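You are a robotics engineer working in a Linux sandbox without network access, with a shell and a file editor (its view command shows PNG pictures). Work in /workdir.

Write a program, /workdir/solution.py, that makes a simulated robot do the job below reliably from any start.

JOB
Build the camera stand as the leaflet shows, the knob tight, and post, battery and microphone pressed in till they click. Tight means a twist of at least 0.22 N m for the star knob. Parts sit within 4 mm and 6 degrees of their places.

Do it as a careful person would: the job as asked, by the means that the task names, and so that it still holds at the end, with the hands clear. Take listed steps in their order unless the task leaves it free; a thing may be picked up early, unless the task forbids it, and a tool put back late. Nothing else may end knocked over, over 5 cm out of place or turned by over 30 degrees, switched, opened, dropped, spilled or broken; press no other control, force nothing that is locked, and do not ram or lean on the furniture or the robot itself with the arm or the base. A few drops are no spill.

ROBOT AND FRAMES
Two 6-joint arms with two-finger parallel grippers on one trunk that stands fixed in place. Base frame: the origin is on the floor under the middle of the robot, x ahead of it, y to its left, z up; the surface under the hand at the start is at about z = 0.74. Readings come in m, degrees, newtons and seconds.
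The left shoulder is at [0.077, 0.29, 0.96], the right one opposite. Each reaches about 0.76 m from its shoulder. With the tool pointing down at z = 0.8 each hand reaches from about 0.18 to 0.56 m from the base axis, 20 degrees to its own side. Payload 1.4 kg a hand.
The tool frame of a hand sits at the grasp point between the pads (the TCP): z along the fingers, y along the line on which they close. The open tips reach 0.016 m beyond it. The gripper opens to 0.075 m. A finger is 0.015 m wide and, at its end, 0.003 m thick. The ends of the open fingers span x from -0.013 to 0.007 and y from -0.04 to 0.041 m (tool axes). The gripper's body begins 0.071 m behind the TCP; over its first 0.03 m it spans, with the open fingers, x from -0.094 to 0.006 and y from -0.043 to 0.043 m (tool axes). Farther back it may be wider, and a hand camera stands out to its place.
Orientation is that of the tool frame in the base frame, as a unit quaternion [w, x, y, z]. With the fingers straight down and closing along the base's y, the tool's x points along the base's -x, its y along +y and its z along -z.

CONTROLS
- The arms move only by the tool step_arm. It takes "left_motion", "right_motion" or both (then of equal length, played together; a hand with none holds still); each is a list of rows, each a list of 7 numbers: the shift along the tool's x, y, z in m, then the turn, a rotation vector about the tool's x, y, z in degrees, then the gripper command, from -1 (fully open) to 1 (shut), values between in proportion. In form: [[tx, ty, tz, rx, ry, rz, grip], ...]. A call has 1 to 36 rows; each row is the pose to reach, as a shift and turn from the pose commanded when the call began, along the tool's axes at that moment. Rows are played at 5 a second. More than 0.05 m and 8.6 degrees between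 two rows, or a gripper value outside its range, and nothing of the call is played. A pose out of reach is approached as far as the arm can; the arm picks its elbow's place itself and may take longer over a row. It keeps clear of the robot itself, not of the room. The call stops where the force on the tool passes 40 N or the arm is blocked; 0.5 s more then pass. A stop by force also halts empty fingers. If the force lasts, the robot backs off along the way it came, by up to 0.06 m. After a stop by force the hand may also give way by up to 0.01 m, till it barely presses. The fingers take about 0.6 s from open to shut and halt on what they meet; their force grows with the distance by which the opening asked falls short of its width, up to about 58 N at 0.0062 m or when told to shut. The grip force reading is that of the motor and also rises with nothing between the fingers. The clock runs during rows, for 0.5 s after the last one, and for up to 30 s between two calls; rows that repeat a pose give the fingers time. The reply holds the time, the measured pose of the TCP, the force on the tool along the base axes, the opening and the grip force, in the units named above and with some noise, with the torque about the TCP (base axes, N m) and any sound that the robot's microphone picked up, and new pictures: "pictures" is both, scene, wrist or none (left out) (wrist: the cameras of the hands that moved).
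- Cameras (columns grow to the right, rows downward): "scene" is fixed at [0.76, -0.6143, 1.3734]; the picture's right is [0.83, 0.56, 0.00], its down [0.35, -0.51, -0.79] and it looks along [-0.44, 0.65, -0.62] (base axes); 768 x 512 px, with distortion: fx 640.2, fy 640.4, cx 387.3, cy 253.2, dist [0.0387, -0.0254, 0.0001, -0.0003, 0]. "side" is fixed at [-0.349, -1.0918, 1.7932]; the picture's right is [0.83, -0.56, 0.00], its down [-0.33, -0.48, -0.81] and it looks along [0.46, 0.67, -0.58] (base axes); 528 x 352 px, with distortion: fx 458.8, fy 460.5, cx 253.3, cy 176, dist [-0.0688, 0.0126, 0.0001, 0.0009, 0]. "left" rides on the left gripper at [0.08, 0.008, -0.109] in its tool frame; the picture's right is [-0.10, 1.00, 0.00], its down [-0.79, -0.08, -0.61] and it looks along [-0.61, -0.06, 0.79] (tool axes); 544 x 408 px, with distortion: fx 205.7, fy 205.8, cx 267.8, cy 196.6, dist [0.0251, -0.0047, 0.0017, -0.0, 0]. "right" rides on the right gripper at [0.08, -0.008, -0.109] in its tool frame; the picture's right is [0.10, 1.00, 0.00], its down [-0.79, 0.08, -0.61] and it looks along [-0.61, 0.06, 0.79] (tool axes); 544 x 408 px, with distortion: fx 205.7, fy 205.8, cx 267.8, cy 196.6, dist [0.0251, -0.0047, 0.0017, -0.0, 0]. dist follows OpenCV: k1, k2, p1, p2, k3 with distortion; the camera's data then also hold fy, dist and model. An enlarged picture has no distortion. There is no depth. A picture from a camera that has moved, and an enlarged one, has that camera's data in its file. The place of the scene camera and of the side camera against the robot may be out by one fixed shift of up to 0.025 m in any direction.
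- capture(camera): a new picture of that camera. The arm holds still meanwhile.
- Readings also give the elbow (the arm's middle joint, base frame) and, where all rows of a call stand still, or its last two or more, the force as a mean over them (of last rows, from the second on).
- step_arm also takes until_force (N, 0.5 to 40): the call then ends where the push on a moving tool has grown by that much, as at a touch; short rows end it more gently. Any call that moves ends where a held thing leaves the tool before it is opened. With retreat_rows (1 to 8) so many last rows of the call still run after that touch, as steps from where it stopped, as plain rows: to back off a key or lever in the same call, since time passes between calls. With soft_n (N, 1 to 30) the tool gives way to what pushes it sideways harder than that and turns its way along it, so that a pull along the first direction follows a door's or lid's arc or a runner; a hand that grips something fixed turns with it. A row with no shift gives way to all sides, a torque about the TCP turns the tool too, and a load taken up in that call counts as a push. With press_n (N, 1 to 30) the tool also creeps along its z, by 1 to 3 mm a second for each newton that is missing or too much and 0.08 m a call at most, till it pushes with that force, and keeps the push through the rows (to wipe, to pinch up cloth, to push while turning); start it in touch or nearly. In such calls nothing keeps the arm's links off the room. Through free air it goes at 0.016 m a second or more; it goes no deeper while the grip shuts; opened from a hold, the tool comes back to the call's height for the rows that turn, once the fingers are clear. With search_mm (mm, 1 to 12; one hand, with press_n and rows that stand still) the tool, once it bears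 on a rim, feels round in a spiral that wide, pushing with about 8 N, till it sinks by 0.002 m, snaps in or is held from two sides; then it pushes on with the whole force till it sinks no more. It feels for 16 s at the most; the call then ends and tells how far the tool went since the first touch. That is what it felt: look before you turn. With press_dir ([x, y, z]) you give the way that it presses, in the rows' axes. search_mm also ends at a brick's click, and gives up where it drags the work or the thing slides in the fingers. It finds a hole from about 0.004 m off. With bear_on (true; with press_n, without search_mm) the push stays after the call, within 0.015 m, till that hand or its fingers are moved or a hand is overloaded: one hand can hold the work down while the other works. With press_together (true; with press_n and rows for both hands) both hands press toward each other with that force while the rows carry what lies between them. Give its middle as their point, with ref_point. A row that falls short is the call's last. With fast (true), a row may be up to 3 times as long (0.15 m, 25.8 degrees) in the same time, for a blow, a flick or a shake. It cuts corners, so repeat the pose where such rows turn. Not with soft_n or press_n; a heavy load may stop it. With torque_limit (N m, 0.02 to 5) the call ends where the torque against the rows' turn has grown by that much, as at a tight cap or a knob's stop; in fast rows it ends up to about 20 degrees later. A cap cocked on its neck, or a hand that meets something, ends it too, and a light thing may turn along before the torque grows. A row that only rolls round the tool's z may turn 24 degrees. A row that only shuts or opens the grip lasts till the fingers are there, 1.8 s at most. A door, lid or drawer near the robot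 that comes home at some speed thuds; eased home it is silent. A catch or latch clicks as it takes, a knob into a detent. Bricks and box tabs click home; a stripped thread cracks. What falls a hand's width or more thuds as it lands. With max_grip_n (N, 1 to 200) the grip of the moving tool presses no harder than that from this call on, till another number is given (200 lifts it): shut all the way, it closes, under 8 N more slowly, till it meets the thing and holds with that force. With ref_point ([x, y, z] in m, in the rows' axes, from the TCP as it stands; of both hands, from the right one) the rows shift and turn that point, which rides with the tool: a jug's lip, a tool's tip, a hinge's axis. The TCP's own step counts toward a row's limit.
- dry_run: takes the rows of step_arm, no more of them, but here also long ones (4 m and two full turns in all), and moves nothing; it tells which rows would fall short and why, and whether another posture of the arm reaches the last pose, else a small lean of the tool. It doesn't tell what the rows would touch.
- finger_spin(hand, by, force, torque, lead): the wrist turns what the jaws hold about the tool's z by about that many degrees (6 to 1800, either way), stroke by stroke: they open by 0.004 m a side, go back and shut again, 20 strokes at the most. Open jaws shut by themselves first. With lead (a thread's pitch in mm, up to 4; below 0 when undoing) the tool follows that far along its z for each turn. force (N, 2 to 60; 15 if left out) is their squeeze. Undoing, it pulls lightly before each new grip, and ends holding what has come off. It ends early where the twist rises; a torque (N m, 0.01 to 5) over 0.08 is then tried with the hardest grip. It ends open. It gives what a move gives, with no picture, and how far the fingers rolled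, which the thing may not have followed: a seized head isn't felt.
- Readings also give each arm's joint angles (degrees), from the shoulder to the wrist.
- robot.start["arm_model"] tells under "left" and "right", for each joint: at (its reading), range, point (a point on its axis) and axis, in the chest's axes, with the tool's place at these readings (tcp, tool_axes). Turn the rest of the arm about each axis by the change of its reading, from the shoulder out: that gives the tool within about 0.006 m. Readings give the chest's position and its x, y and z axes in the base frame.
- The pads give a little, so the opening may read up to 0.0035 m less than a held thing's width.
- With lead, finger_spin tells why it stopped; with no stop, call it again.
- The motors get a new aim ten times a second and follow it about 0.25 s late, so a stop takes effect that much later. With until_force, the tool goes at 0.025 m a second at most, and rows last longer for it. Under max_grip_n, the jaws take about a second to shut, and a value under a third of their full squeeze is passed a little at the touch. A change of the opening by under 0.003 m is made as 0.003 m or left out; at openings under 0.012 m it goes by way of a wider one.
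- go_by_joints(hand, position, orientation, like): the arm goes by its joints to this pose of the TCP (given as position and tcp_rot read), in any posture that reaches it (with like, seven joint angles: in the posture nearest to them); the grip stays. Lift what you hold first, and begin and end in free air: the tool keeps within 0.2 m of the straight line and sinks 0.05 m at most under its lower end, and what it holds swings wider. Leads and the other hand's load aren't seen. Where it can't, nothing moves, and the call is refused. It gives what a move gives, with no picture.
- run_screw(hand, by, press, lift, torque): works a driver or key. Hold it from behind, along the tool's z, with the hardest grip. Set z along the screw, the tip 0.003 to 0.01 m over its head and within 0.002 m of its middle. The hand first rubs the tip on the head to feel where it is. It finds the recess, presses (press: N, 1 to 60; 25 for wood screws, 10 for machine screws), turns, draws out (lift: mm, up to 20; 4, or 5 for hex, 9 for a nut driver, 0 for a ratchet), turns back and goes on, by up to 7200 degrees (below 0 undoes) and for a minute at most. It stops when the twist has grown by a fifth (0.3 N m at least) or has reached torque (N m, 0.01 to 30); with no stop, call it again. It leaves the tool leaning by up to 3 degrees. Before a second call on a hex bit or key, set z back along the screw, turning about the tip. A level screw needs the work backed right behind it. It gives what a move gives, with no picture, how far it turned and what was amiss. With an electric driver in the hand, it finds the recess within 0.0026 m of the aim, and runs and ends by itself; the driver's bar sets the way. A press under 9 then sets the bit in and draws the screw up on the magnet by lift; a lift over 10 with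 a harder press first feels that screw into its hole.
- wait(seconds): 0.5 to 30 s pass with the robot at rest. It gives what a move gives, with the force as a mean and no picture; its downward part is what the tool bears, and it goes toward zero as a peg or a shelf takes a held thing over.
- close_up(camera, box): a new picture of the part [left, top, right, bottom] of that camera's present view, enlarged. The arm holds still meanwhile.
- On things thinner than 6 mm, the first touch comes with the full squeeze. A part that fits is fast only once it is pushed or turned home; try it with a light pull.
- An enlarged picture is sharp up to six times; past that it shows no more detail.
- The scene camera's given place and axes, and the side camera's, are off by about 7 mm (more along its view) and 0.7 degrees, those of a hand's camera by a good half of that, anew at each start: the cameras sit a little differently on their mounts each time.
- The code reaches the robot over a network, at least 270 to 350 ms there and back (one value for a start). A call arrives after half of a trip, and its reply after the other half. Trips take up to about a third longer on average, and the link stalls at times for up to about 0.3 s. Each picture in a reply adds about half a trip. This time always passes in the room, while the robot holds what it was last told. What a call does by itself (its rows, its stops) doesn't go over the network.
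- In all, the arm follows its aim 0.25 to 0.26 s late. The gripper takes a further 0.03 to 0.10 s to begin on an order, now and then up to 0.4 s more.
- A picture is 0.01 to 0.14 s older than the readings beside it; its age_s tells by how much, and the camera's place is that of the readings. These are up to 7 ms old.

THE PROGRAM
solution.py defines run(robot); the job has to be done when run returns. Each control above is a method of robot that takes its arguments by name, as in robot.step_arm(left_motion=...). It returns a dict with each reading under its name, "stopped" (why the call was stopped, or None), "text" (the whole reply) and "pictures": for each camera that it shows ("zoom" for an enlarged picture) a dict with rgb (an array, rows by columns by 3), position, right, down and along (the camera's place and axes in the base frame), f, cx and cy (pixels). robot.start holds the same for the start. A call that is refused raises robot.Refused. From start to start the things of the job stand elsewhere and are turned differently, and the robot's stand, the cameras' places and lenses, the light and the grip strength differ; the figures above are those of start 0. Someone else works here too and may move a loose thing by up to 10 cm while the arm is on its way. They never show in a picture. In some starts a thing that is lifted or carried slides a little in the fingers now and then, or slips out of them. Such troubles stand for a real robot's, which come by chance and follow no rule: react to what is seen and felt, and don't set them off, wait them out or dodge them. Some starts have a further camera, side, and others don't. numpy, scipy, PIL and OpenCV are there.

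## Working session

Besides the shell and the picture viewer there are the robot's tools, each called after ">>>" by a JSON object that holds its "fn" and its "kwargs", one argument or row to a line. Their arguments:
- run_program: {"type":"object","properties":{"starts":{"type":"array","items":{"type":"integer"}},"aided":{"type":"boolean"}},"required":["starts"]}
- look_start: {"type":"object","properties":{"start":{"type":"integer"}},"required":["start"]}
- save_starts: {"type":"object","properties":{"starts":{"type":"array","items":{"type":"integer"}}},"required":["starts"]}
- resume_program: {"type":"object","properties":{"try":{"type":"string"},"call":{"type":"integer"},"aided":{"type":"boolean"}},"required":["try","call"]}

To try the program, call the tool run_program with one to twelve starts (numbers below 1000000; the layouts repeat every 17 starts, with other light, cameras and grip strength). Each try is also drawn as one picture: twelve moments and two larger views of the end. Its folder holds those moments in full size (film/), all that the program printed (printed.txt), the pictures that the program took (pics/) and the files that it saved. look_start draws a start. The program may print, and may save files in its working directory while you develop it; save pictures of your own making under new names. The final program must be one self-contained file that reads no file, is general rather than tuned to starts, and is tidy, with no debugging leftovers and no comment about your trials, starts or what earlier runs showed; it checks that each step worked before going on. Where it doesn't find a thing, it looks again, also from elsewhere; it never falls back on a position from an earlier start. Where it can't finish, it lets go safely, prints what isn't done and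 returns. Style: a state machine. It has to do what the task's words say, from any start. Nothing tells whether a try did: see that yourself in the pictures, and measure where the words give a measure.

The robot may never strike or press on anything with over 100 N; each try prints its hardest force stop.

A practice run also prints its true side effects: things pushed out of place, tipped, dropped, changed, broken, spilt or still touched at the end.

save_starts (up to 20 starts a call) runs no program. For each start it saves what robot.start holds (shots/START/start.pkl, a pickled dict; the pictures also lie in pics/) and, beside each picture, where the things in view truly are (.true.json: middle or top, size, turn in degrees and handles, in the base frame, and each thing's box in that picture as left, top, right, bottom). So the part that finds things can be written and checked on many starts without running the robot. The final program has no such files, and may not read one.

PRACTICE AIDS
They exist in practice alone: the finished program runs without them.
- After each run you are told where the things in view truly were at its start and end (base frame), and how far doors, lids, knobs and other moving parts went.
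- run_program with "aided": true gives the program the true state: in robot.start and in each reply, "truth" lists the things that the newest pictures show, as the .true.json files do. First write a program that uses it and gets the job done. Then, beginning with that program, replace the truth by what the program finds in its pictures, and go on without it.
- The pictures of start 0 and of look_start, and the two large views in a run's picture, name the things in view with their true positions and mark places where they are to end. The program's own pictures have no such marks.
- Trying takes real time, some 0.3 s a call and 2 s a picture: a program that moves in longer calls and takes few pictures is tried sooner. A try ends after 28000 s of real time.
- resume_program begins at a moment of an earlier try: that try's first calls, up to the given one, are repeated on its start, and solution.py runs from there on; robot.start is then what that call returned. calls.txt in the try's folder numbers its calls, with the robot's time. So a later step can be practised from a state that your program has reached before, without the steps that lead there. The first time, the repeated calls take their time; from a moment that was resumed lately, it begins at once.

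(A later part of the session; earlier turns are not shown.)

```bash
cd /workdir/dev; cat src/h_hands.py src/i_arms.py
```

```text
# ------------------------------------------------------------------- hands

STIFFNESS = np.array([80.0, 80.0, 80.0, 10.0, 10.0, 10.0])
FRICTION = np.radians([0.2, 0.55, 0.3, 0.4, 0.35, 0.35])
RELUCTANCE = np.array([0.65, 1.8, 1.0, 0.35, 0.5, 0.8])
ROW_SHIFT, ROW_TURN, MOST_LEAD = 0.044, 7.5 * DEG, 10 * DEG


class Mishap(Exception):
    """A move that did not go as planned."""


class Stop(Mishap):
    """A move that the robot ended early."""


def read_joints(reply, side):
    """The joint readings, made finer by the reading of the tool's position."""
    q = np.radians(np.delete(reply[side + "_joint angles"], 2))
    J = jacobian(side, q)[:3]
    miss = reply[side + "_position"] - tool_pose(side, q)[:3, 3]
    return q + J.T @ np.linalg.solve(J @ J.T + 0.02 * np.eye(3), miss)


def timed(side, path, pace):
    """A path's postures at each row, at a share of the full speed and easing in and out."""
    fine = [path[0]]
    for q in path[1:]:
        count = int(route_length(side, fine[-1], q) / 0.012) + 1
        fine += list(fine[-1] + (q - fine[-1]) * np.arange(1, count + 1)[:, None] / count)
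    tools = [tool_pose(side, q) for q in fine]
    way = np.cumsum([0] + [max(norm(B[:3, 3] - A[:3, 3]) / ROW_SHIFT, angle_of(inv(A) @ B) / ROW_TURN, 1e-6)
                           for A, B in zip(tools, tools[1:])]) / pace
    count = int(np.ceil(way[-1])) + 2
    speeds = np.minimum(np.minimum(np.arange(count) + 1, count - np.arange(count)) / 3, 1)
    marks = np.cumsum(speeds) / speeds.sum() * way[-1]
    return np.array([np.interp(marks, way, joint) for joint in np.transpose(fine)]).T


def quiet_sway(side, q):
    """A sway of each joint by its friction, in the directions that move the tool least."""
    sways = FRICTION * list(product([1], *[(1, -1)] * 5))
    return sways[np.argmin(np.linalg.norm(sways @ jacobian(side, q)[:3].T * [1, 1, 1.5], axis=1))]


class Hands:
    """Moves the soft arms. An arm's aim leads its joints by friction, by its load and by the push that is wanted."""

    def __init__(self, robot, belief):
        self.robot, self.belief, self.sounds = robot, belief, ""
        self.openings, self.forces, self.torques, self.aims, self.leans = {}, {}, {}, {}, {}
        self.grips, self.masses, self.widths = (dict.fromkeys(SIDE, value) for value in (-1.0, 0.0, 0.0))
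        for side in SIDE:
            self.aims[side], self.leans[side] = read_joints(robot.start, side), np.zeros(6)
            belief.add_arm(side, self.aims[side])
        self.note(robot.start)

    def note(self, reply):
        TRACE["t"] = reply["time_s"]  #dev
        TRACE["truth"] = reply.get("truth")  #dev
        TRACE["reply"] = reply  #dev
        self.sounds += "".join(line for line in reply["text"].splitlines() if line.startswith("heard"))
        for side in SIDE:
            self.belief.note_joints(side, read_joints(reply, side))
            self.openings[side] = reply[side + "_grip_width"]
            self.forces[side] = np.array(reply.get(side + "_mean force", reply[side + "_ft_force"]))
            self.torques[side] = np.array(reply[side + "_ft_torque"])

    def reset_aim(self, side):
        """A stop leaves the aim at a pose that is not told; a move by joints to the present pose makes it known."""
        reply = self.robot.wait(seconds=0.6)
        self.note(reply)
        self.aims[side] = self.belief.joints[side]
        position, orientation, like = ([float(v) for v in reply[side + key]]
                                       for key in ("_position", "_tcp_rot", "_joint angles"))
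        with suppress(self.robot.Refused):
            self.note(self.robot.go_by_joints(hand=side, position=position, orientation=orientation, like=like))

    def play(self, side, postures, **options):
        """Aims at these postures, one a row."""
        postures = list(postures)
        while postures:
            back, rows = inv(tool_pose(side, self.aims[side])), []
            for q in postures[:36]:
                step = untwist(back @ tool_pose(side, q))
                if norm(step[3:]) > 150 * DEG:
                    break
                rows.append([*step[:3].tolist(), *np.degrees(step[3:]).tolist(), self.grips[side]])
            before = self.belief.joints[side]
            reply = self.robot.step_arm(**{side + "_motion": rows}, pictures="none", **options)
            self.note(reply)
            self.aims[side], postures = postures[len(rows) - 1], postures[len(rows):]
            trace_move(self, side, before, len(rows), reply)  #dev
            if reply["stopped"] or "out of reach" in reply["text"]:
                self.reset_aim(side)
                raise Stop(reply["stopped"] or "out of reach")
            if self.has_lost(side):
                raise Mishap("the part slipped out")

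    def has_lost(self, side):
        return self.openings[side] < self.widths[side] / 2

    def heard(self, *sounds):
        return any(sound in self.sounds for sound in sounds)

    def push_lead(self, side, q, force, point=None, torque=np.zeros(3)):
        """How far the aim has to lead the joints to push with this force at a point, and to turn with a torque."""
        lever = np.zeros(3) if point is None else point - self.belief.where(side)[:3, 3]
        return jacobian(side, q).T @ np.r_[force, torque + np.cross(lever, force)] / STIFFNESS

    def steady_lead(self, side, q):
        return self.leans[side] + self.push_lead(side, q, 9.81 * self.masses[side] * Z)

    def move(self, side, path, pace=1.0, rock=False, force=np.zeros(3), **options):
        """Takes the joints through these postures, easing in and out; pace is a share of the full speed.

        Friction is made up for by a lead in the way that each joint goes, or more finely (rock) by a sway
        of the aim that dies away at the end. What then remains is a steady error, and is partly learnt.
        """
        start = self.belief.joints[side]
        postures = timed(side, [start] + list(path), pace)
        if rock:
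            sizes = np.r_[np.full(len(postures), 2.8), np.linspace(2.8, 0.8, 10), 0]
            postures = np.vstack([postures, postures[[-1] * 11]])
            leads = (sizes * (-1) ** np.arange(len(sizes)))[:, None] * quiet_sway(side, postures[-1])
        else:
            leads = [np.zeros(6)]
            for change in np.diff(np.vstack([start, postures]), axis=0):
                leads.append(np.clip(leads[-1] + RELUCTANCE * change, -FRICTION, FRICTION))
            leads = leads[1:]
        aims = [q + lead + self.steady_lead(side, q) + self.push_lead(side, q, force) for q, lead in zip(postures, leads)]
        self.play(side, self.bridge(side, aims[0]) + aims + aims[-1:] * (1 if rock else 2), **options)
        error = postures[-1] - self.belief.joints[side]
        if rock and np.abs(error).max() < DEG:
            self.leans[side] += 0.2 * error

    def bridge(self, side, q, pace=0.9):
        """Rows that lead from the present aim to just before this one."""
        aim = self.aims[side]
        D = inv(tool_pose(side, aim)) @ tool_pose(side, q)
        count = int(max(norm(D[:3, 3]) / ROW_SHIFT, angle_of(D) / ROW_TURN) / pace) + 1
        return [aim + (q - aim) * k / count for k in range(1, count)]

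    def joints(self, side, T):
        """The readings at which the tool truly has this pose."""
        q = joints_for(side, inv(self.belief.mounting(side)) @ T)
        if joint_room(q) > 0:
            q = q - self.belief.joint_error(side, q)
        if joint_room(q) <= 0:
            raise Mishap("out of reach")
        return q

    def line(self, side, T, pace=0.25, **options):
        """Takes the tool straight to this pose."""
        here = self.belief.where(side)
        count = int(norm(T[:3, 3] - here[:3, 3]) / 0.01 + angle_of(inv(here) @ T) / (5 * DEG)) + 1
        self.move(side, [self.joints(side, blend(here, T, k / count)) for k in range(1, count + 1)], pace, **options)

    def wiggle(self, side, point, least, most):
        """Draws a point of the held part round in a level spiral, chiefly with the soft wrist, keeping up the push."""
        aim, J = self.aims[side], jacobian(side, self.belief.joints[side])
        J = J[:3] + np.cross(J[3:].T, point - self.belief.where(side)[:3, 3]).T
        easiest = (J / STIFFNESS).T @ np.linalg.inv(J / STIFFNESS @ J.T)
        radii = np.r_[least / 2, np.linspace(least, most, 25), most / 2, most / 3, most / 4, 0, 0, 0]
        self.play(side, [aim + easiest @ (radius * rz(k * np.pi / 4)[:, 0]) for k, radius in enumerate(radii)])

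    def push(self, side, force, point=None, torque=np.zeros(3), rows=5, dwell=2):
        """Leans on what the hand touches, the push rising evenly over some rows."""
        q = self.belief.joints[side]
        aim = q + self.steady_lead(side, q) + self.push_lead(side, q, force, point, torque)
        steps = self.bridge(side, aim, 0.5)
        if len(steps) < rows:
            steps = [self.aims[side] + (aim - self.aims[side]) * k / rows for k in range(1, rows)]
        self.play(side, steps + [aim] * (dwell + 1))

    def press(self, side, point, force):
        """One stroke that leans down on a point of the held part with up to this force, and eases off again."""
        q = self.belief.joints[side]
        rest, lead = q + self.steady_lead(side, q), self.push_lead(side, q, -Z, point)
        force = min(force, MOST_LEAD / np.abs(lead[:3]).max())
        rise = list(np.linspace(2, force, int(force / 2.5)))
        aims = [np.clip(rest + f * lead, JOINT_LOW + DEG, JOINT_HIGH - DEG) for f in rise + [force] * 3 + rise[::-1] + [2]]
        self.play(side, self.bridge(side, aims[0], 0.5) + aims)

    def set_opening(self, side, opening):
        """Opens or shuts the fingers on the spot; an opening of 0 grips."""
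        self.grips[side] = float(np.clip(1 - 2 * opening / FULL_OPENING, -1, 1))
        self.masses[side] = self.widths[side] = 0.0
        self.play(side, [self.aims[side]] * 2)


# ---------------------------------------------------- travelling and searching

class Arms:
    """Takes the arms from place to place, round the things that the belief knows of."""

    def __init__(self, hands, planner):
        self.hands, self.planner, self.belief = hands, planner, hands.belief

    def held(self, side):
        return next((name for name in PARTS if name in self.belief and self.belief.parent[name] == side), None)

    def travel(self, side, goal, make_room=True):
        """Goes to a posture by a roomy way if there is one, else slowly by a tight one."""
        name, start = self.held(side), self.belief.joints[side]
        load = name and apply(self.belief.value[name], PARTS[name].skin)
        for ease, effort, pace in ((1.0, 60, 0.6 if name else 0.9), (TIGHT, 120, 0.3), (TIGHT, 500, 0.3)):
            room = self.planner.room(side)
            path = room.route(start, goal, self.hands.openings[side], load, ease, effort)
            trace("route", side, ease, effort, path and len(path), why_ends(room, self.hands.openings[side], load) if path is None else "")  #dev
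            if path:
                return self.hands.move(side, path, pace)
            if effort == 120 and make_room:
                self.perch(other(side), -1)
        raise Mishap("no free way")

    def perch(self, side, which=0):
        if norm(PERCHES[side][which] - self.belief.joints[side]) > 4 * DEG:
            self.travel(side, PERCHES[side][which], False)

    def make_way(self, side, tools, watched):
        """Perches the other arm clear of these tool poses, and of the scene camera's view of some points."""
        belief, mate = self.belief, other(side)
        postures = [q for q in self.planner.room(side).joints(np.array(tools)) if joint_room(q) > 0]
        postures += [(a + b) / 2 for a, b in zip(postures, postures[1:])] + [belief.joints[side]]
        working = np.vstack([arm_balls(belief, side, q)[::2] for q in postures])
        eye = belief.where("scene")[:3, 3]
        rays = [np.c_[p + np.linspace(0.05, 0.8, 25)[:, None] * (eye - p), np.full(25, 0.02)] for p in watched]

        def drawback(k):
            balls = arm_balls(belief, mate, PERCHES[mate][k])
            return (0.1 * k + 0.15 * (norm(PERCHES[mate][k] - belief.joints[mate]) > 4 * DEG)
                    + 60 * max(0, 0.07 - gap_between(balls, working)) + sum(gap_between(balls, ray) < 0 for ray in rays))

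        which = min(range(len(PERCHES[mate])), key=drawback)
        if norm(PERCHES[mate][which] - belief.joints[mate]) > 4 * DEG:
            self.travel(mate, PERCHES[mate][which])

    def back_off(self, side):
        """Draws an empty hand back along its fingers."""
        here = self.belief.where(side)
        self.hands.line(side, self.planner.room(side).way_out(here, self.hands.openings[side]), 0.4, dwell=0, learn=0)


class Finder:
    """Seeks parts whose place is not known, with all cameras and from more and more places."""

    LOOKOUTS = [np.array([x, y, TABLE]) for x, y in ((0.45, 0), (0.3, 0.2), (0.3, -0.2), (0.55, 0.22), (0.55, -0.22))]

    def __init__(self, sight, arms):
        self.sight, self.arms, self.belief, self.planner = sight, arms, sight.belief, arms.planner

    def views(self):
        return {camera: self.sight.overview(camera) for camera in self.sight.frames}

    def gather(self, views, names, near=None, within=1.0, fallen=False):
        """Seeks these parts in the pictures, as they are laid out or (fallen) in any pose."""
        sight = self.sight
        for name, camera in product(names, ("scene", "left", "right", "side")):
            if camera not in views or name in self.belief:
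                continue
            if name == "post" and "block" in self.belief and self.find_post(camera):
                continue
            rests = PARTS[name].rests if fallen else PARTS[name].rests[:name != "post"]
            if rests and sight.seek(views[camera], name, rests, near, within, 5 if fallen else 0.3):
                self.planner.ground.note_parts([sight.corners(name)])
                for view in views.values() if name in ("plate", "block") else ():
                    sight.follow(view, name)

    def find_post(self, camera):
        """Seeks the post in its block, whose two ends look much alike."""
        belief, sight = self.belief, self.sight
        for _ in range(2):
            belief.put("post", "block", POST_IN_BLOCK, spread(1.5, 1.5, 1, 1.5, 1.5, 4))
            if sight.look(camera, ["post"], widen=0)["post"]:
                return True
            belief.forget("post")
            belief.relabel("block", pose(rz(np.pi)))
        return False

    def note_ground(self, views):
        for view in views.values():
            flat = Overhead(view, self.belief.where(view.frame), self.sight.blockers(view.frame))
            self.planner.ground.bare |= flat.layer(0, TABLE_TINT)[0, flat.RIM:-flat.RIM, flat.RIM:-flat.RIM] > 0.6

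    def survey(self, pictures):
        """Finds the kit, first from where the hands begin and then from their perches."""
        views = {camera: self.sight.develop(camera, picture, True) for camera, picture in pictures.items()}
        for side in SIDE:
            self.sight.calibrate(views[side])
        self.gather(views, list(PARTS))
        self.note_ground(views)
        for side in SIDE:
            self.arms.hands.move(side, PERCHES[side][:1], 0.8)
        views = self.views()
        for side in SIDE:
            self.sight.calibrate(views[side])
        self.gather(views, list(PARTS))
        self.note_ground(views)

    def lookouts(self, targets):
        """Takes a free hand to where it sees each target in turn, and gives its picture."""
        for turned, target in product((0.0, 0.9, -0.9), targets):
            for side in sorted(SIDE, key=lambda s: norm(shoulder(s) - target)):
                room = self.planner.room(side)
                q = next(room.viewpoints(target, self.arms.hands.openings[side], turned), None)
                if q is not None and not self.arms.held(side):
                    self.arms.travel(side, q)
                    yield {side: self.sight.overview(side)}
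                    break

    def search(self, name, fallen=False):
        """Seeks a part round its last known place, and then everywhere."""
        belief, wanted = self.belief, ["block"] * (name == "post") + [name]
        last = apply(belief.where(name), PARTS[name].shape.centre) * [1, 1, 0] + TABLE * Z if name in belief.value else None

        def found_in(views):
            for reach, any_pose in [(0.16, fallen)] * (last is not None) + [(None, False), (None, True)]:
                if name not in belief:
                    self.gather(views, wanted, reach and last, reach, any_pose)
            return name in belief

        if last is not None and found_in({camera: self.sight.overview(camera) for camera in ("scene",)}):
            return True
        for side in SIDE:
            if not self.arms.held(side):
                self.arms.perch(side)
        return found_in(self.views()) or any(
            found_in(views) for views in self.lookouts([last] * (last is not None) + self.LOOKOUTS))
```

```bash
cd /workdir/dev; cat src/j_job.py
```

```text
# ----------------------------------------------------------------- the job

MOST_SETBACKS = 5
KNOB_TORQUE, KNOB_PITCH, THREAD = 0.58, 1.25 * MM, 2200 * DEG


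class Builder:
    """The state machine: each state does one thing, checks that it worked, and returns the next state."""

    def __init__(self, robot):
        self.robot, self.belief = robot, Belief()
        self.hands = Hands(robot, self.belief)
        self.sight = Sight(robot, self.belief, self.hands.openings)
        self.planner = Planner(self.belief)
        self.arms = Arms(self.hands, self.planner)
        self.finder = Finder(self.sight, self.arms)
        self.mounted, self.foreseen, self.tight = [], set(), False
        self.name, self.plan, self.side, self.ahead = None, None, "left", ()
        self.stroke, self.screwed = None, 0.0
        self.setbacks = self.tries = self.strokes = 0

    def run(self, state=None):
        state = state or self.survey
        while state:
            trace_state(self, state)  #dev
            try:
                state = state()
            except (Mishap, self.robot.Refused) as trouble:
                trace("!! MISHAP", trouble)  #dev
                self.setbacks += 1
                state = self.recover if self.setbacks <= MOST_SETBACKS else self.give_up if state != self.give_up else None

    # ---- what the states share

    def cameras(self):
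        return self.side, "scene", other(self.side), "side"

    def seat(self, height=0.0):
        """The pose of the part in hand at this height over its seat."""
        part = PARTS[self.name]
        return self.belief.where(part.host) @ part.seat @ shift(z=height) @ self.plan.likeness

    def tool_for(self, T):
        """The tool's pose that puts the part in hand at T."""
        return T @ inv(self.belief.value[self.name])

    def misplacement(self):
        """How far the part is from its seat: a twist in the seat's axes."""
        likeness = inv(self.plan.likeness)
        return untwist(inv(self.seat() @ likeness) @ self.belief.where(self.name) @ likeness)

    def foot(self):
        """The point of the part that goes into its seat first."""
        return (self.belief.where(self.name) @ inv(self.plan.likeness))[:3, 3]

    def inspect(self, wide=False):
        """Looks at the part in hand and at what it goes on, from two sides at least, and gives its misplacement."""
        name, part = self.name, PARTS[self.name]
        hosts = [part.host] + [STEPS[STEPS.index(name) - 1]] * (name in ("spacer", "arm", "knob"))
        mouth = (self.seat(part.tight) @ inv(self.plan.likeness))[:3, 3]
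        points = self.sight.corners(name)
        points = np.vstack([mouth, points if wide else points[np.linalg.norm(points - mouth, axis=1) < 0.045]])
        held, below = [], []
        for camera in self.cameras():
            if camera in self.sight.frames and min(held.count(True), below.count(True)) < 2:
                seen = self.sight.look(camera, [name] + hosts, points, 0.035 if wide else 0.02)
                held.append(seen[name])
                below.append(any(seen[host] for host in hosts) or seen[part.host])
        if True not in below and False in below:
            self.find_stand()
        if wide and True not in held and not self.sight.confirm(name, self.cameras(), widen=2.5):
            raise Mishap(f"the {name} is not seen in the hand")
        miss = self.misplacement()
        trace("misplaced", miss[:3] * 1e3, miss[3:] / DEG, "sigma", np.sqrt(np.diag(self.belief.doubt(part.host, name)[1]))[:3] * 1e3, held, below)  #dev
        return miss

    def find_stand(self):
        if not self.sight.confirm("plate", self.cameras(), 2, widen=3.0):
            self.belief.forget("plate")
            raise Mishap("the plate is not where it was")

    def let_go(self, parent):
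        name, side, hands = self.name, self.side, self.hands
        hands.masses[side] = 0.0
        hands.push(side, np.zeros(3), rows=3, dwell=1)
        self.belief.attach(name, parent)
        self.belief.loosen(name, spread(0.7, 0.7, 0.7, 1.5, 1.5, 1.5))
        hands.set_opening(side, opening_for(self.plan.width, self.belief.where(side)))
        self.arms.back_off(side)

    # ---- choosing what to do

    def survey(self):
        self.finder.survey(self.robot.start["pictures"])
        for name in PARTS:
            if name not in self.belief:
                self.finder.search(name)
        trace_truth(self.belief)  #dev
        return self.next_step

    def next_step(self):
        if "plate" not in self.belief:
            self.name = "plate"
            return self.search
        if "knob" in self.mounted and not self.tight:
            return self.tighten
        if len(self.mounted) == len(STEPS):
            return self.finish
        self.name, self.ahead = STEPS[len(self.mounted)], ()
        return self.look_ahead if self.name in self.belief else self.search

    def search(self):
        if not self.finder.search(self.name):
            self.setbacks += 3
            raise Mishap(f"the {self.name} is not found")
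        return self.next_step

    def look_ahead(self):
        """Fetches a later part now if the stand will be in its way by then."""
        for k, name in enumerate(STEPS):
            if k > len(self.mounted) and name in self.belief and name not in self.foreseen:
                self.foreseen.add(name)
                if all(n in self.belief for n in STEPS[:k]) and self.planner.plan(name, seated=STEPS[:k]) is None:
                    self.name, self.ahead = name, STEPS[:k]
                    break
        return self.choose

    def choose(self):
        name = self.name
        self.plan = self.planner.plan(name, seated=self.ahead, early=bool(self.ahead))
        if self.plan is None and self.ahead:
            return self.next_step
        if self.plan is None:
            self.belief.forget(name)
            raise Mishap(f"no way to take the {name}")
        self.side = self.plan.side
        stations = self.planner.stations(name, self.plan, self.planner.room(self.side))
        self.arms.make_way(self.side, stations, [T[:3, 3] for T in stations[1::2]])
        return self.approach

    # ---- taking a part

    def find_again(self, enough):
        """Makes sure that the part still lies where it did, and gives the tool's pose to take it."""
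        name, belief = self.name, self.belief
        if not self.sight.confirm(name, self.cameras(), enough, border=0.03):
            root = belief.root(name)
            if root == "block" and not self.sight.confirm(root, self.cameras()):
                belief.forget(root)
            belief.forget(name)
            raise Mishap(f"the {name} is not where it was")
        return self.plan.pick(belief.where(name))

    def approach(self):
        name, plan, side, hands = self.name, self.plan, self.side, self.hands
        planned, opening = plan.pick(self.belief.where(name)), plan.opening(self.belief.where(name))
        room = self.planner.room(side)
        hands.set_opening(side, opening)
        self.arms.travel(side, room.joints(room.way_out(planned, opening)))
        self.sight.overview(side)
        pick = self.find_again(2)
        if (norm(pick[:3, 3] - planned[:3, 3]) > 0.025 or angle_of(inv(planned) @ pick) > 25 * DEG
                or np.isinf(self.planner.room(side).close_quarters(name, pick, plan.width, opening, LIFT, -1.5 * MM))):
            raise Mishap(f"the {name} cannot be taken as planned")
        hands.line(side, pick @ shift(z=-26 * MM))
        pick = self.find_again(1)
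        hands.line(side, pick, 0.15, dwell=3, learn=0.8)
        for again in (True, True, False):
            pick = self.find_again(1)
            miss = untwist(inv(pick) @ self.belief.where(side))
            trace("pick miss", miss[:3] * 1e3, miss[3:] / DEG)  #dev
            if norm(miss[:3]) < (1.8 if again else 3.5) * MM and norm(miss[3:]) < (2.5 if again else 5) * DEG:
                return self.grasp
            if again:
                hands.settle(side, pick, pick @ shift(z=-20 * MM), 0.15)
        self.planner.banned.append((name, side, pick))
        raise Mishap(f"the hand does not get to the {name}")

    def grasp(self):
        name, plan, side, belief, hands = self.name, self.plan, self.side, self.belief, self.hands
        pick, rise = plan.pick(belief.where(name)), self.planner.lift_for(name)
        miss = untwist(inv(belief.where(side)) @ pick)
        hands.set_opening(side, 0)
        trace("grasped", hands.openings[side], plan.width)  #dev
        if abs(hands.openings[side] - plan.width + MM) > 3.5 * MM:
            hands.set_opening(side, plan.opening(belief.where(name)))
            self.planner.banned.append((name, side, pick))
            belief.loosen(name, self.sight.slack(name)[1])
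            raise Mishap(f"the fingers did not close on the {name} as planned")
        held = twist(miss * [1, 0, 1, 0, 1, 0]) @ inv(plan.grasp)
        A = adjoint(inv(held))
        belief.put(name, side, held, A @ spread(1.5, 0.4, 1.5, 1, 2.5, 1.5) @ A.T * (1 + 8 * abs(plan.skew)))
        hands.masses[side], hands.widths[side] = PARTS[name].mass, hands.openings[side]
        hands.line(side, shift(z=rise) @ belief.where(side), 0.2)
        self.tries = 0
        return self.carry

    def carry(self):
        name, side, part = self.name, self.side, PARTS[self.name]
        if not self.sight.confirm(name, self.cameras(), 2):
            self.sight.confirm(name, self.cameras(), 2, widen=2.5)
        plan = self.planner.plan(name, self.plan.width, self.ahead, bool(self.ahead))
        if plan is None:
            raise Mishap(f"no way on with the {name}")
        self.plan = plan
        stations = self.planner.stations(name, plan, self.planner.room(side))
        self.arms.make_way(side, stations, [stations[-1][:3, 3]])
        self.arms.travel(side, self.hands.joints(side, stations[2]))
        self.sight.overview(side)
        return self.align if plan.spot is None else self.set_down

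    def set_down(self):
        name, side, belief = self.name, self.side, self.belief
        self.sight.confirm(name, self.cameras(), 2)
        self.hands.line(side, self.tool_for(shift(z=5 * MM) @ self.plan.spot), 0.1)
        self.hands.line(side, self.tool_for(shift(z=-2 * MM) @ self.plan.spot), 0.06, learn=0)
        self.let_go(None)
        T = self.sight.laid(PARTS[name], self.plan.spot, belief.where(name))
        belief.put(name, None, T, about(T, apply(T, PARTS[name].shape.centre), spread(3, 3, 0.5, 0.5, 0.5, 4)))
        if not self.sight.confirm(name, self.cameras(), 2):
            belief.forget(name)
        return self.next_step

    # ---- mounting it

    def align(self):
        """Brings the part right over its seat."""
        part = PARTS[self.name]
        self.inspect(True)
        slid = untwist(self.belief.value[self.name] @ self.plan.grasp)
        if norm(slid[:3]) > 4 * MM or norm(slid[3:]) > 5 * DEG:
            return self.carry
        for _ in range(3):
            over, above = (self.tool_for(self.seat(part.clear + height)) for height in (4 * MM, 13 * MM))
            self.hands.settle(self.side, over, above)
            miss = self.inspect()
            if norm(miss[:2]) < 2.5 * MM and norm(miss[3:]) < 2 * DEG:
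                break
        return self.insert

    def insert(self):
        """Lowers the part into its fit and on to its seat; where it catches, it is lifted for another try."""
        side, part, hands = self.side, PARTS[self.name], self.hands
        lead = hands.aims[side] - self.belief.joints[side]
        aside = shift(*(MM * (self.tries > 1) * rz(2.4 * self.tries)[:, 0]))
        self.tries += 1
        hands.sounds = ""
        hands.sink(side, self.tool_for(aside @ self.seat(part.tight - 7 * MM)), lead)
        trace("sunk", self.misplacement()[:3] * 1e3, hands.forces[side])  #dev
        for radii in ((1.5, 4), (4, 7.5)):
            if self.misplacement()[2] > part.tight - 3 * MM:
                hands.wiggle(side, self.foot(), *np.array(radii) * MM)
                trace("wiggled", self.misplacement()[:3] * 1e3, hands.forces[side])  #dev
        if self.misplacement()[2] > part.tight - 5 * MM and self.inspect()[2] > part.tight - 2.2 * MM:
            hands.line(side, shift(z=part.clear - part.tight + HOVER) @ self.belief.where(side), 0.15, learn=0)
            if self.tries % 4 == 0:
                raise Mishap(f"the {self.name} does not go in")
            return self.align
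        if part.tight > 14 * MM:
            hands.sink(side, self.tool_for(self.seat(-2 * MM)), lead, 4 * MM)
            trace("home", self.misplacement()[:3] * 1e3, hands.forces[side])  #dev
            if self.misplacement()[2] > (6 if part.clicks else 3) * MM:
                hands.wiggle(side, self.foot(), 1.5 * MM, 4 * MM)
        return self.press if part.clicks else self.release

    def press(self):
        """Presses harder and harder till the part clicks."""
        side, hands = self.side, self.hands
        for force in (7, 12, 16, 20, 24, 28, 31):
            if not hands.heard("snap", "click"):
                hands.push(side, -force * Z, self.foot(), rows=4)
                trace("push", force, self.misplacement()[:3] * 1e3, self.misplacement()[3:] / DEG, hands.forces[side])  #dev
        hands.push(side, -2 * Z, self.foot())
        if not hands.heard("snap", "click"):
            raise Mishap(f"the {self.name} did not click")
        return self.release

    def release(self):
        name, part, belief = self.name, PARTS[self.name], self.belief
        belief.relabel(name, inv(self.plan.likeness))
        self.let_go(part.host)
        for camera in (self.side, "scene"):
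            self.sight.look(camera, [name, part.host])
        miss = untwist(inv(part.seat) @ belief.value[name])
        trace("seated", name, miss[:3] * 1e3, miss[3:] / DEG)  #dev
        trace_truth(belief)  #dev
        belief.observe(part.host, name, part.seat, part.play)
        self.mounted.append(name)
        self.setbacks = 0
        return self.next_step

    # ---- tightening the knob

    def tighten(self):
        """Brings a hand to the knob, for strokes as long as it can make."""
        self.name = "knob"
        self.side, self.stroke = self.planner.stroke()
        trace("stroke", self.side, len(self.stroke), np.degrees(np.arccos(-self.stroke[0][2, 2])))  #dev
        side, centre = self.side, self.belief.where("knob")[:3, 3]
        self.arms.make_way(side, [self.round_knob(angle) for angle in np.linspace(0, self.sweep(), 5)], [centre])
        self.hands.set_opening(side, KNOB_OPENING)
        room = self.planner.room(side)
        self.arms.travel(side, room.joints(room.way_out(self.round_knob(0), KNOB_OPENING)))
        self.sight.overview(side)
        self.find_knob()
        self.hands.line(side, self.round_knob(0))
        self.strokes = 0
        return self.turn

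    def sweep(self):
        return (len(self.stroke) - 1) * 10 * DEG

    def round_knob(self, angle):
        """The tool's pose at this angle of a stroke."""
        return pose(rz(-angle), self.belief.where("knob")[:3, 3]) @ self.stroke[0]

    def sweep_to(self, start, end, pace, **options):
        angles = np.linspace(start, end, int(abs(end - start) / (10 * DEG)) + 2)[1:]
        self.hands.move(self.side, [self.hands.joints(self.side, self.round_knob(a)) for a in angles], pace, **options)

    def find_knob(self):
        if not self.sight.confirm("knob", self.cameras(), 2):
            self.find_stand()

    def turn(self):
        """One stroke. Near the end of the thread, or once the knob resists, it goes in steps and reads the twist."""
        belief, hands, side = self.belief, self.hands, self.side
        if self.strokes % 4 == 0:
            self.find_knob()
        miss = untwist(inv(self.round_knob(0)) @ belief.where(side))
        trace("knob", self.strokes, untwist(inv(PARTS["knob"].seat) @ belief.value["knob"])[:3] * 1e3, "plate", belief.where("plate")[:2, 3] * 1e3, round(yaw_of(belief.where("plate")) / DEG, 1), "off", miss[:3] * 1e3)  #dev
        if norm(miss[:3]) > 2.5 * MM:
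            hands.settle(side, self.round_knob(0), self.round_knob(15 * DEG), 0.5)
        hands.set_opening(side, 0)
        if abs(hands.openings[side] - 38 * MM) > 3 * MM:
            hands.set_opening(side, KNOB_OPENING)
            raise Mishap("the fingers did not close on the knob")
        angle, twist_felt, stopped = 0.0, 0.0, False
        while angle < self.sweep() - 4 * DEG and twist_felt < KNOB_TORQUE:
            wary = stopped or twist_felt > 0.25
            step = 7 * DEG if wary else max(THREAD - self.screwed - angle, 18 * DEG)
            try:
                self.sweep_to(angle, min(angle + step, self.sweep()), 0.5 if wary else 0.9, learn=0, force=-4 * Z,
                              **({"torque_limit": 0.5} if step > 30 * DEG else {}))
                stopped, twist_felt = False, hands.torques[side][2]
            except Mishap:
                if step <= 30 * DEG:
                    raise
                stopped = True
            angle += -rotvec(belief.where(side) @ inv(self.round_knob(angle)))[2]
            trace("turned", round(angle / DEG), round((self.screwed + angle) / DEG), hands.torques[side], hands.forces[side])  #dev
        if twist_felt > 0.25:
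            hands.push(side, np.zeros(3), rows=2, dwell=0)
        hands.set_opening(side, KNOB_OPENING)
        self.screwed, self.strokes = self.screwed + angle, self.strokes + 1
        belief.value["knob"] = belief.value["knob"] @ pose(rz(-angle), -KNOB_PITCH * angle / (2 * np.pi) * Z)
        belief.loosen("knob", spread(0.05, 0.05, 0.3, 0.1, 0.1, 3))
        if twist_felt >= KNOB_TORQUE:
            return self.check_knob
        if self.screwed > 1.6 * THREAD:
            self.screwed = THREAD
            raise Mishap("the knob does not come tight")
        self.sweep_to(angle, 0, 1.0, learn=0.5)
        return self.turn

    def check_knob(self):
        """The knob has to be down on the arm; lamp and arm stand straight under it."""
        belief = self.belief
        self.arms.back_off(self.side)
        for name in ("lamp", "spacer", "arm"):
            belief.put(name, "post", PARTS[name].seat, spread(0.3, 0.3, 0.3, 0.5, 0.5, 1))
        for camera in (self.side, "scene"):
            self.sight.look(camera, ["arm", "knob", "lamp"], border=0.03)
        height = belief.between("arm", "knob")[0][2, 3] - 20 * MM
        trace("knob height", height * 1e3)  #dev
        if height > 3.5 * MM:
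            raise Mishap("the knob resists but is not down")
        self.tight = True
        return self.next_step

    # ---- setbacks and the end

    def recover(self):
        """Gets the hand clear after a mishap, and finds out whether it still holds its part."""
        side, hands, belief = self.side, self.hands, self.belief
        hands.pause()
        name = self.arms.held(side)
        if name and hands.has_lost(side):
            belief.forget(name)
            hands.set_opening(side, hands.widths[side] + 5 * MM)
            self.arms.back_off(side)
            self.finder.search(name, True)
            return self.next_step
        if name:
            rise = PARTS[name].clear + HOVER - self.misplacement()[2] if self.plan.spot is None and norm(self.misplacement()[:2]) < 0.01 else 5 * MM
            hands.line(side, shift(z=max(rise, 0)) @ belief.where(side), 0.15)
            if "plate" not in belief:
                self.finder.search("plate")
            return self.carry
        self.arms.back_off(side)
        return self.next_step

    def give_up(self):
        print("Not done:", ", ".join(STEPS[len(self.mounted):]))
        return None

    def finish(self):
        for side in SIDE:
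            self.arms.perch(side)
        trace("DONE")  #dev
        return None


def run(robot):
    Builder(robot).run()
```

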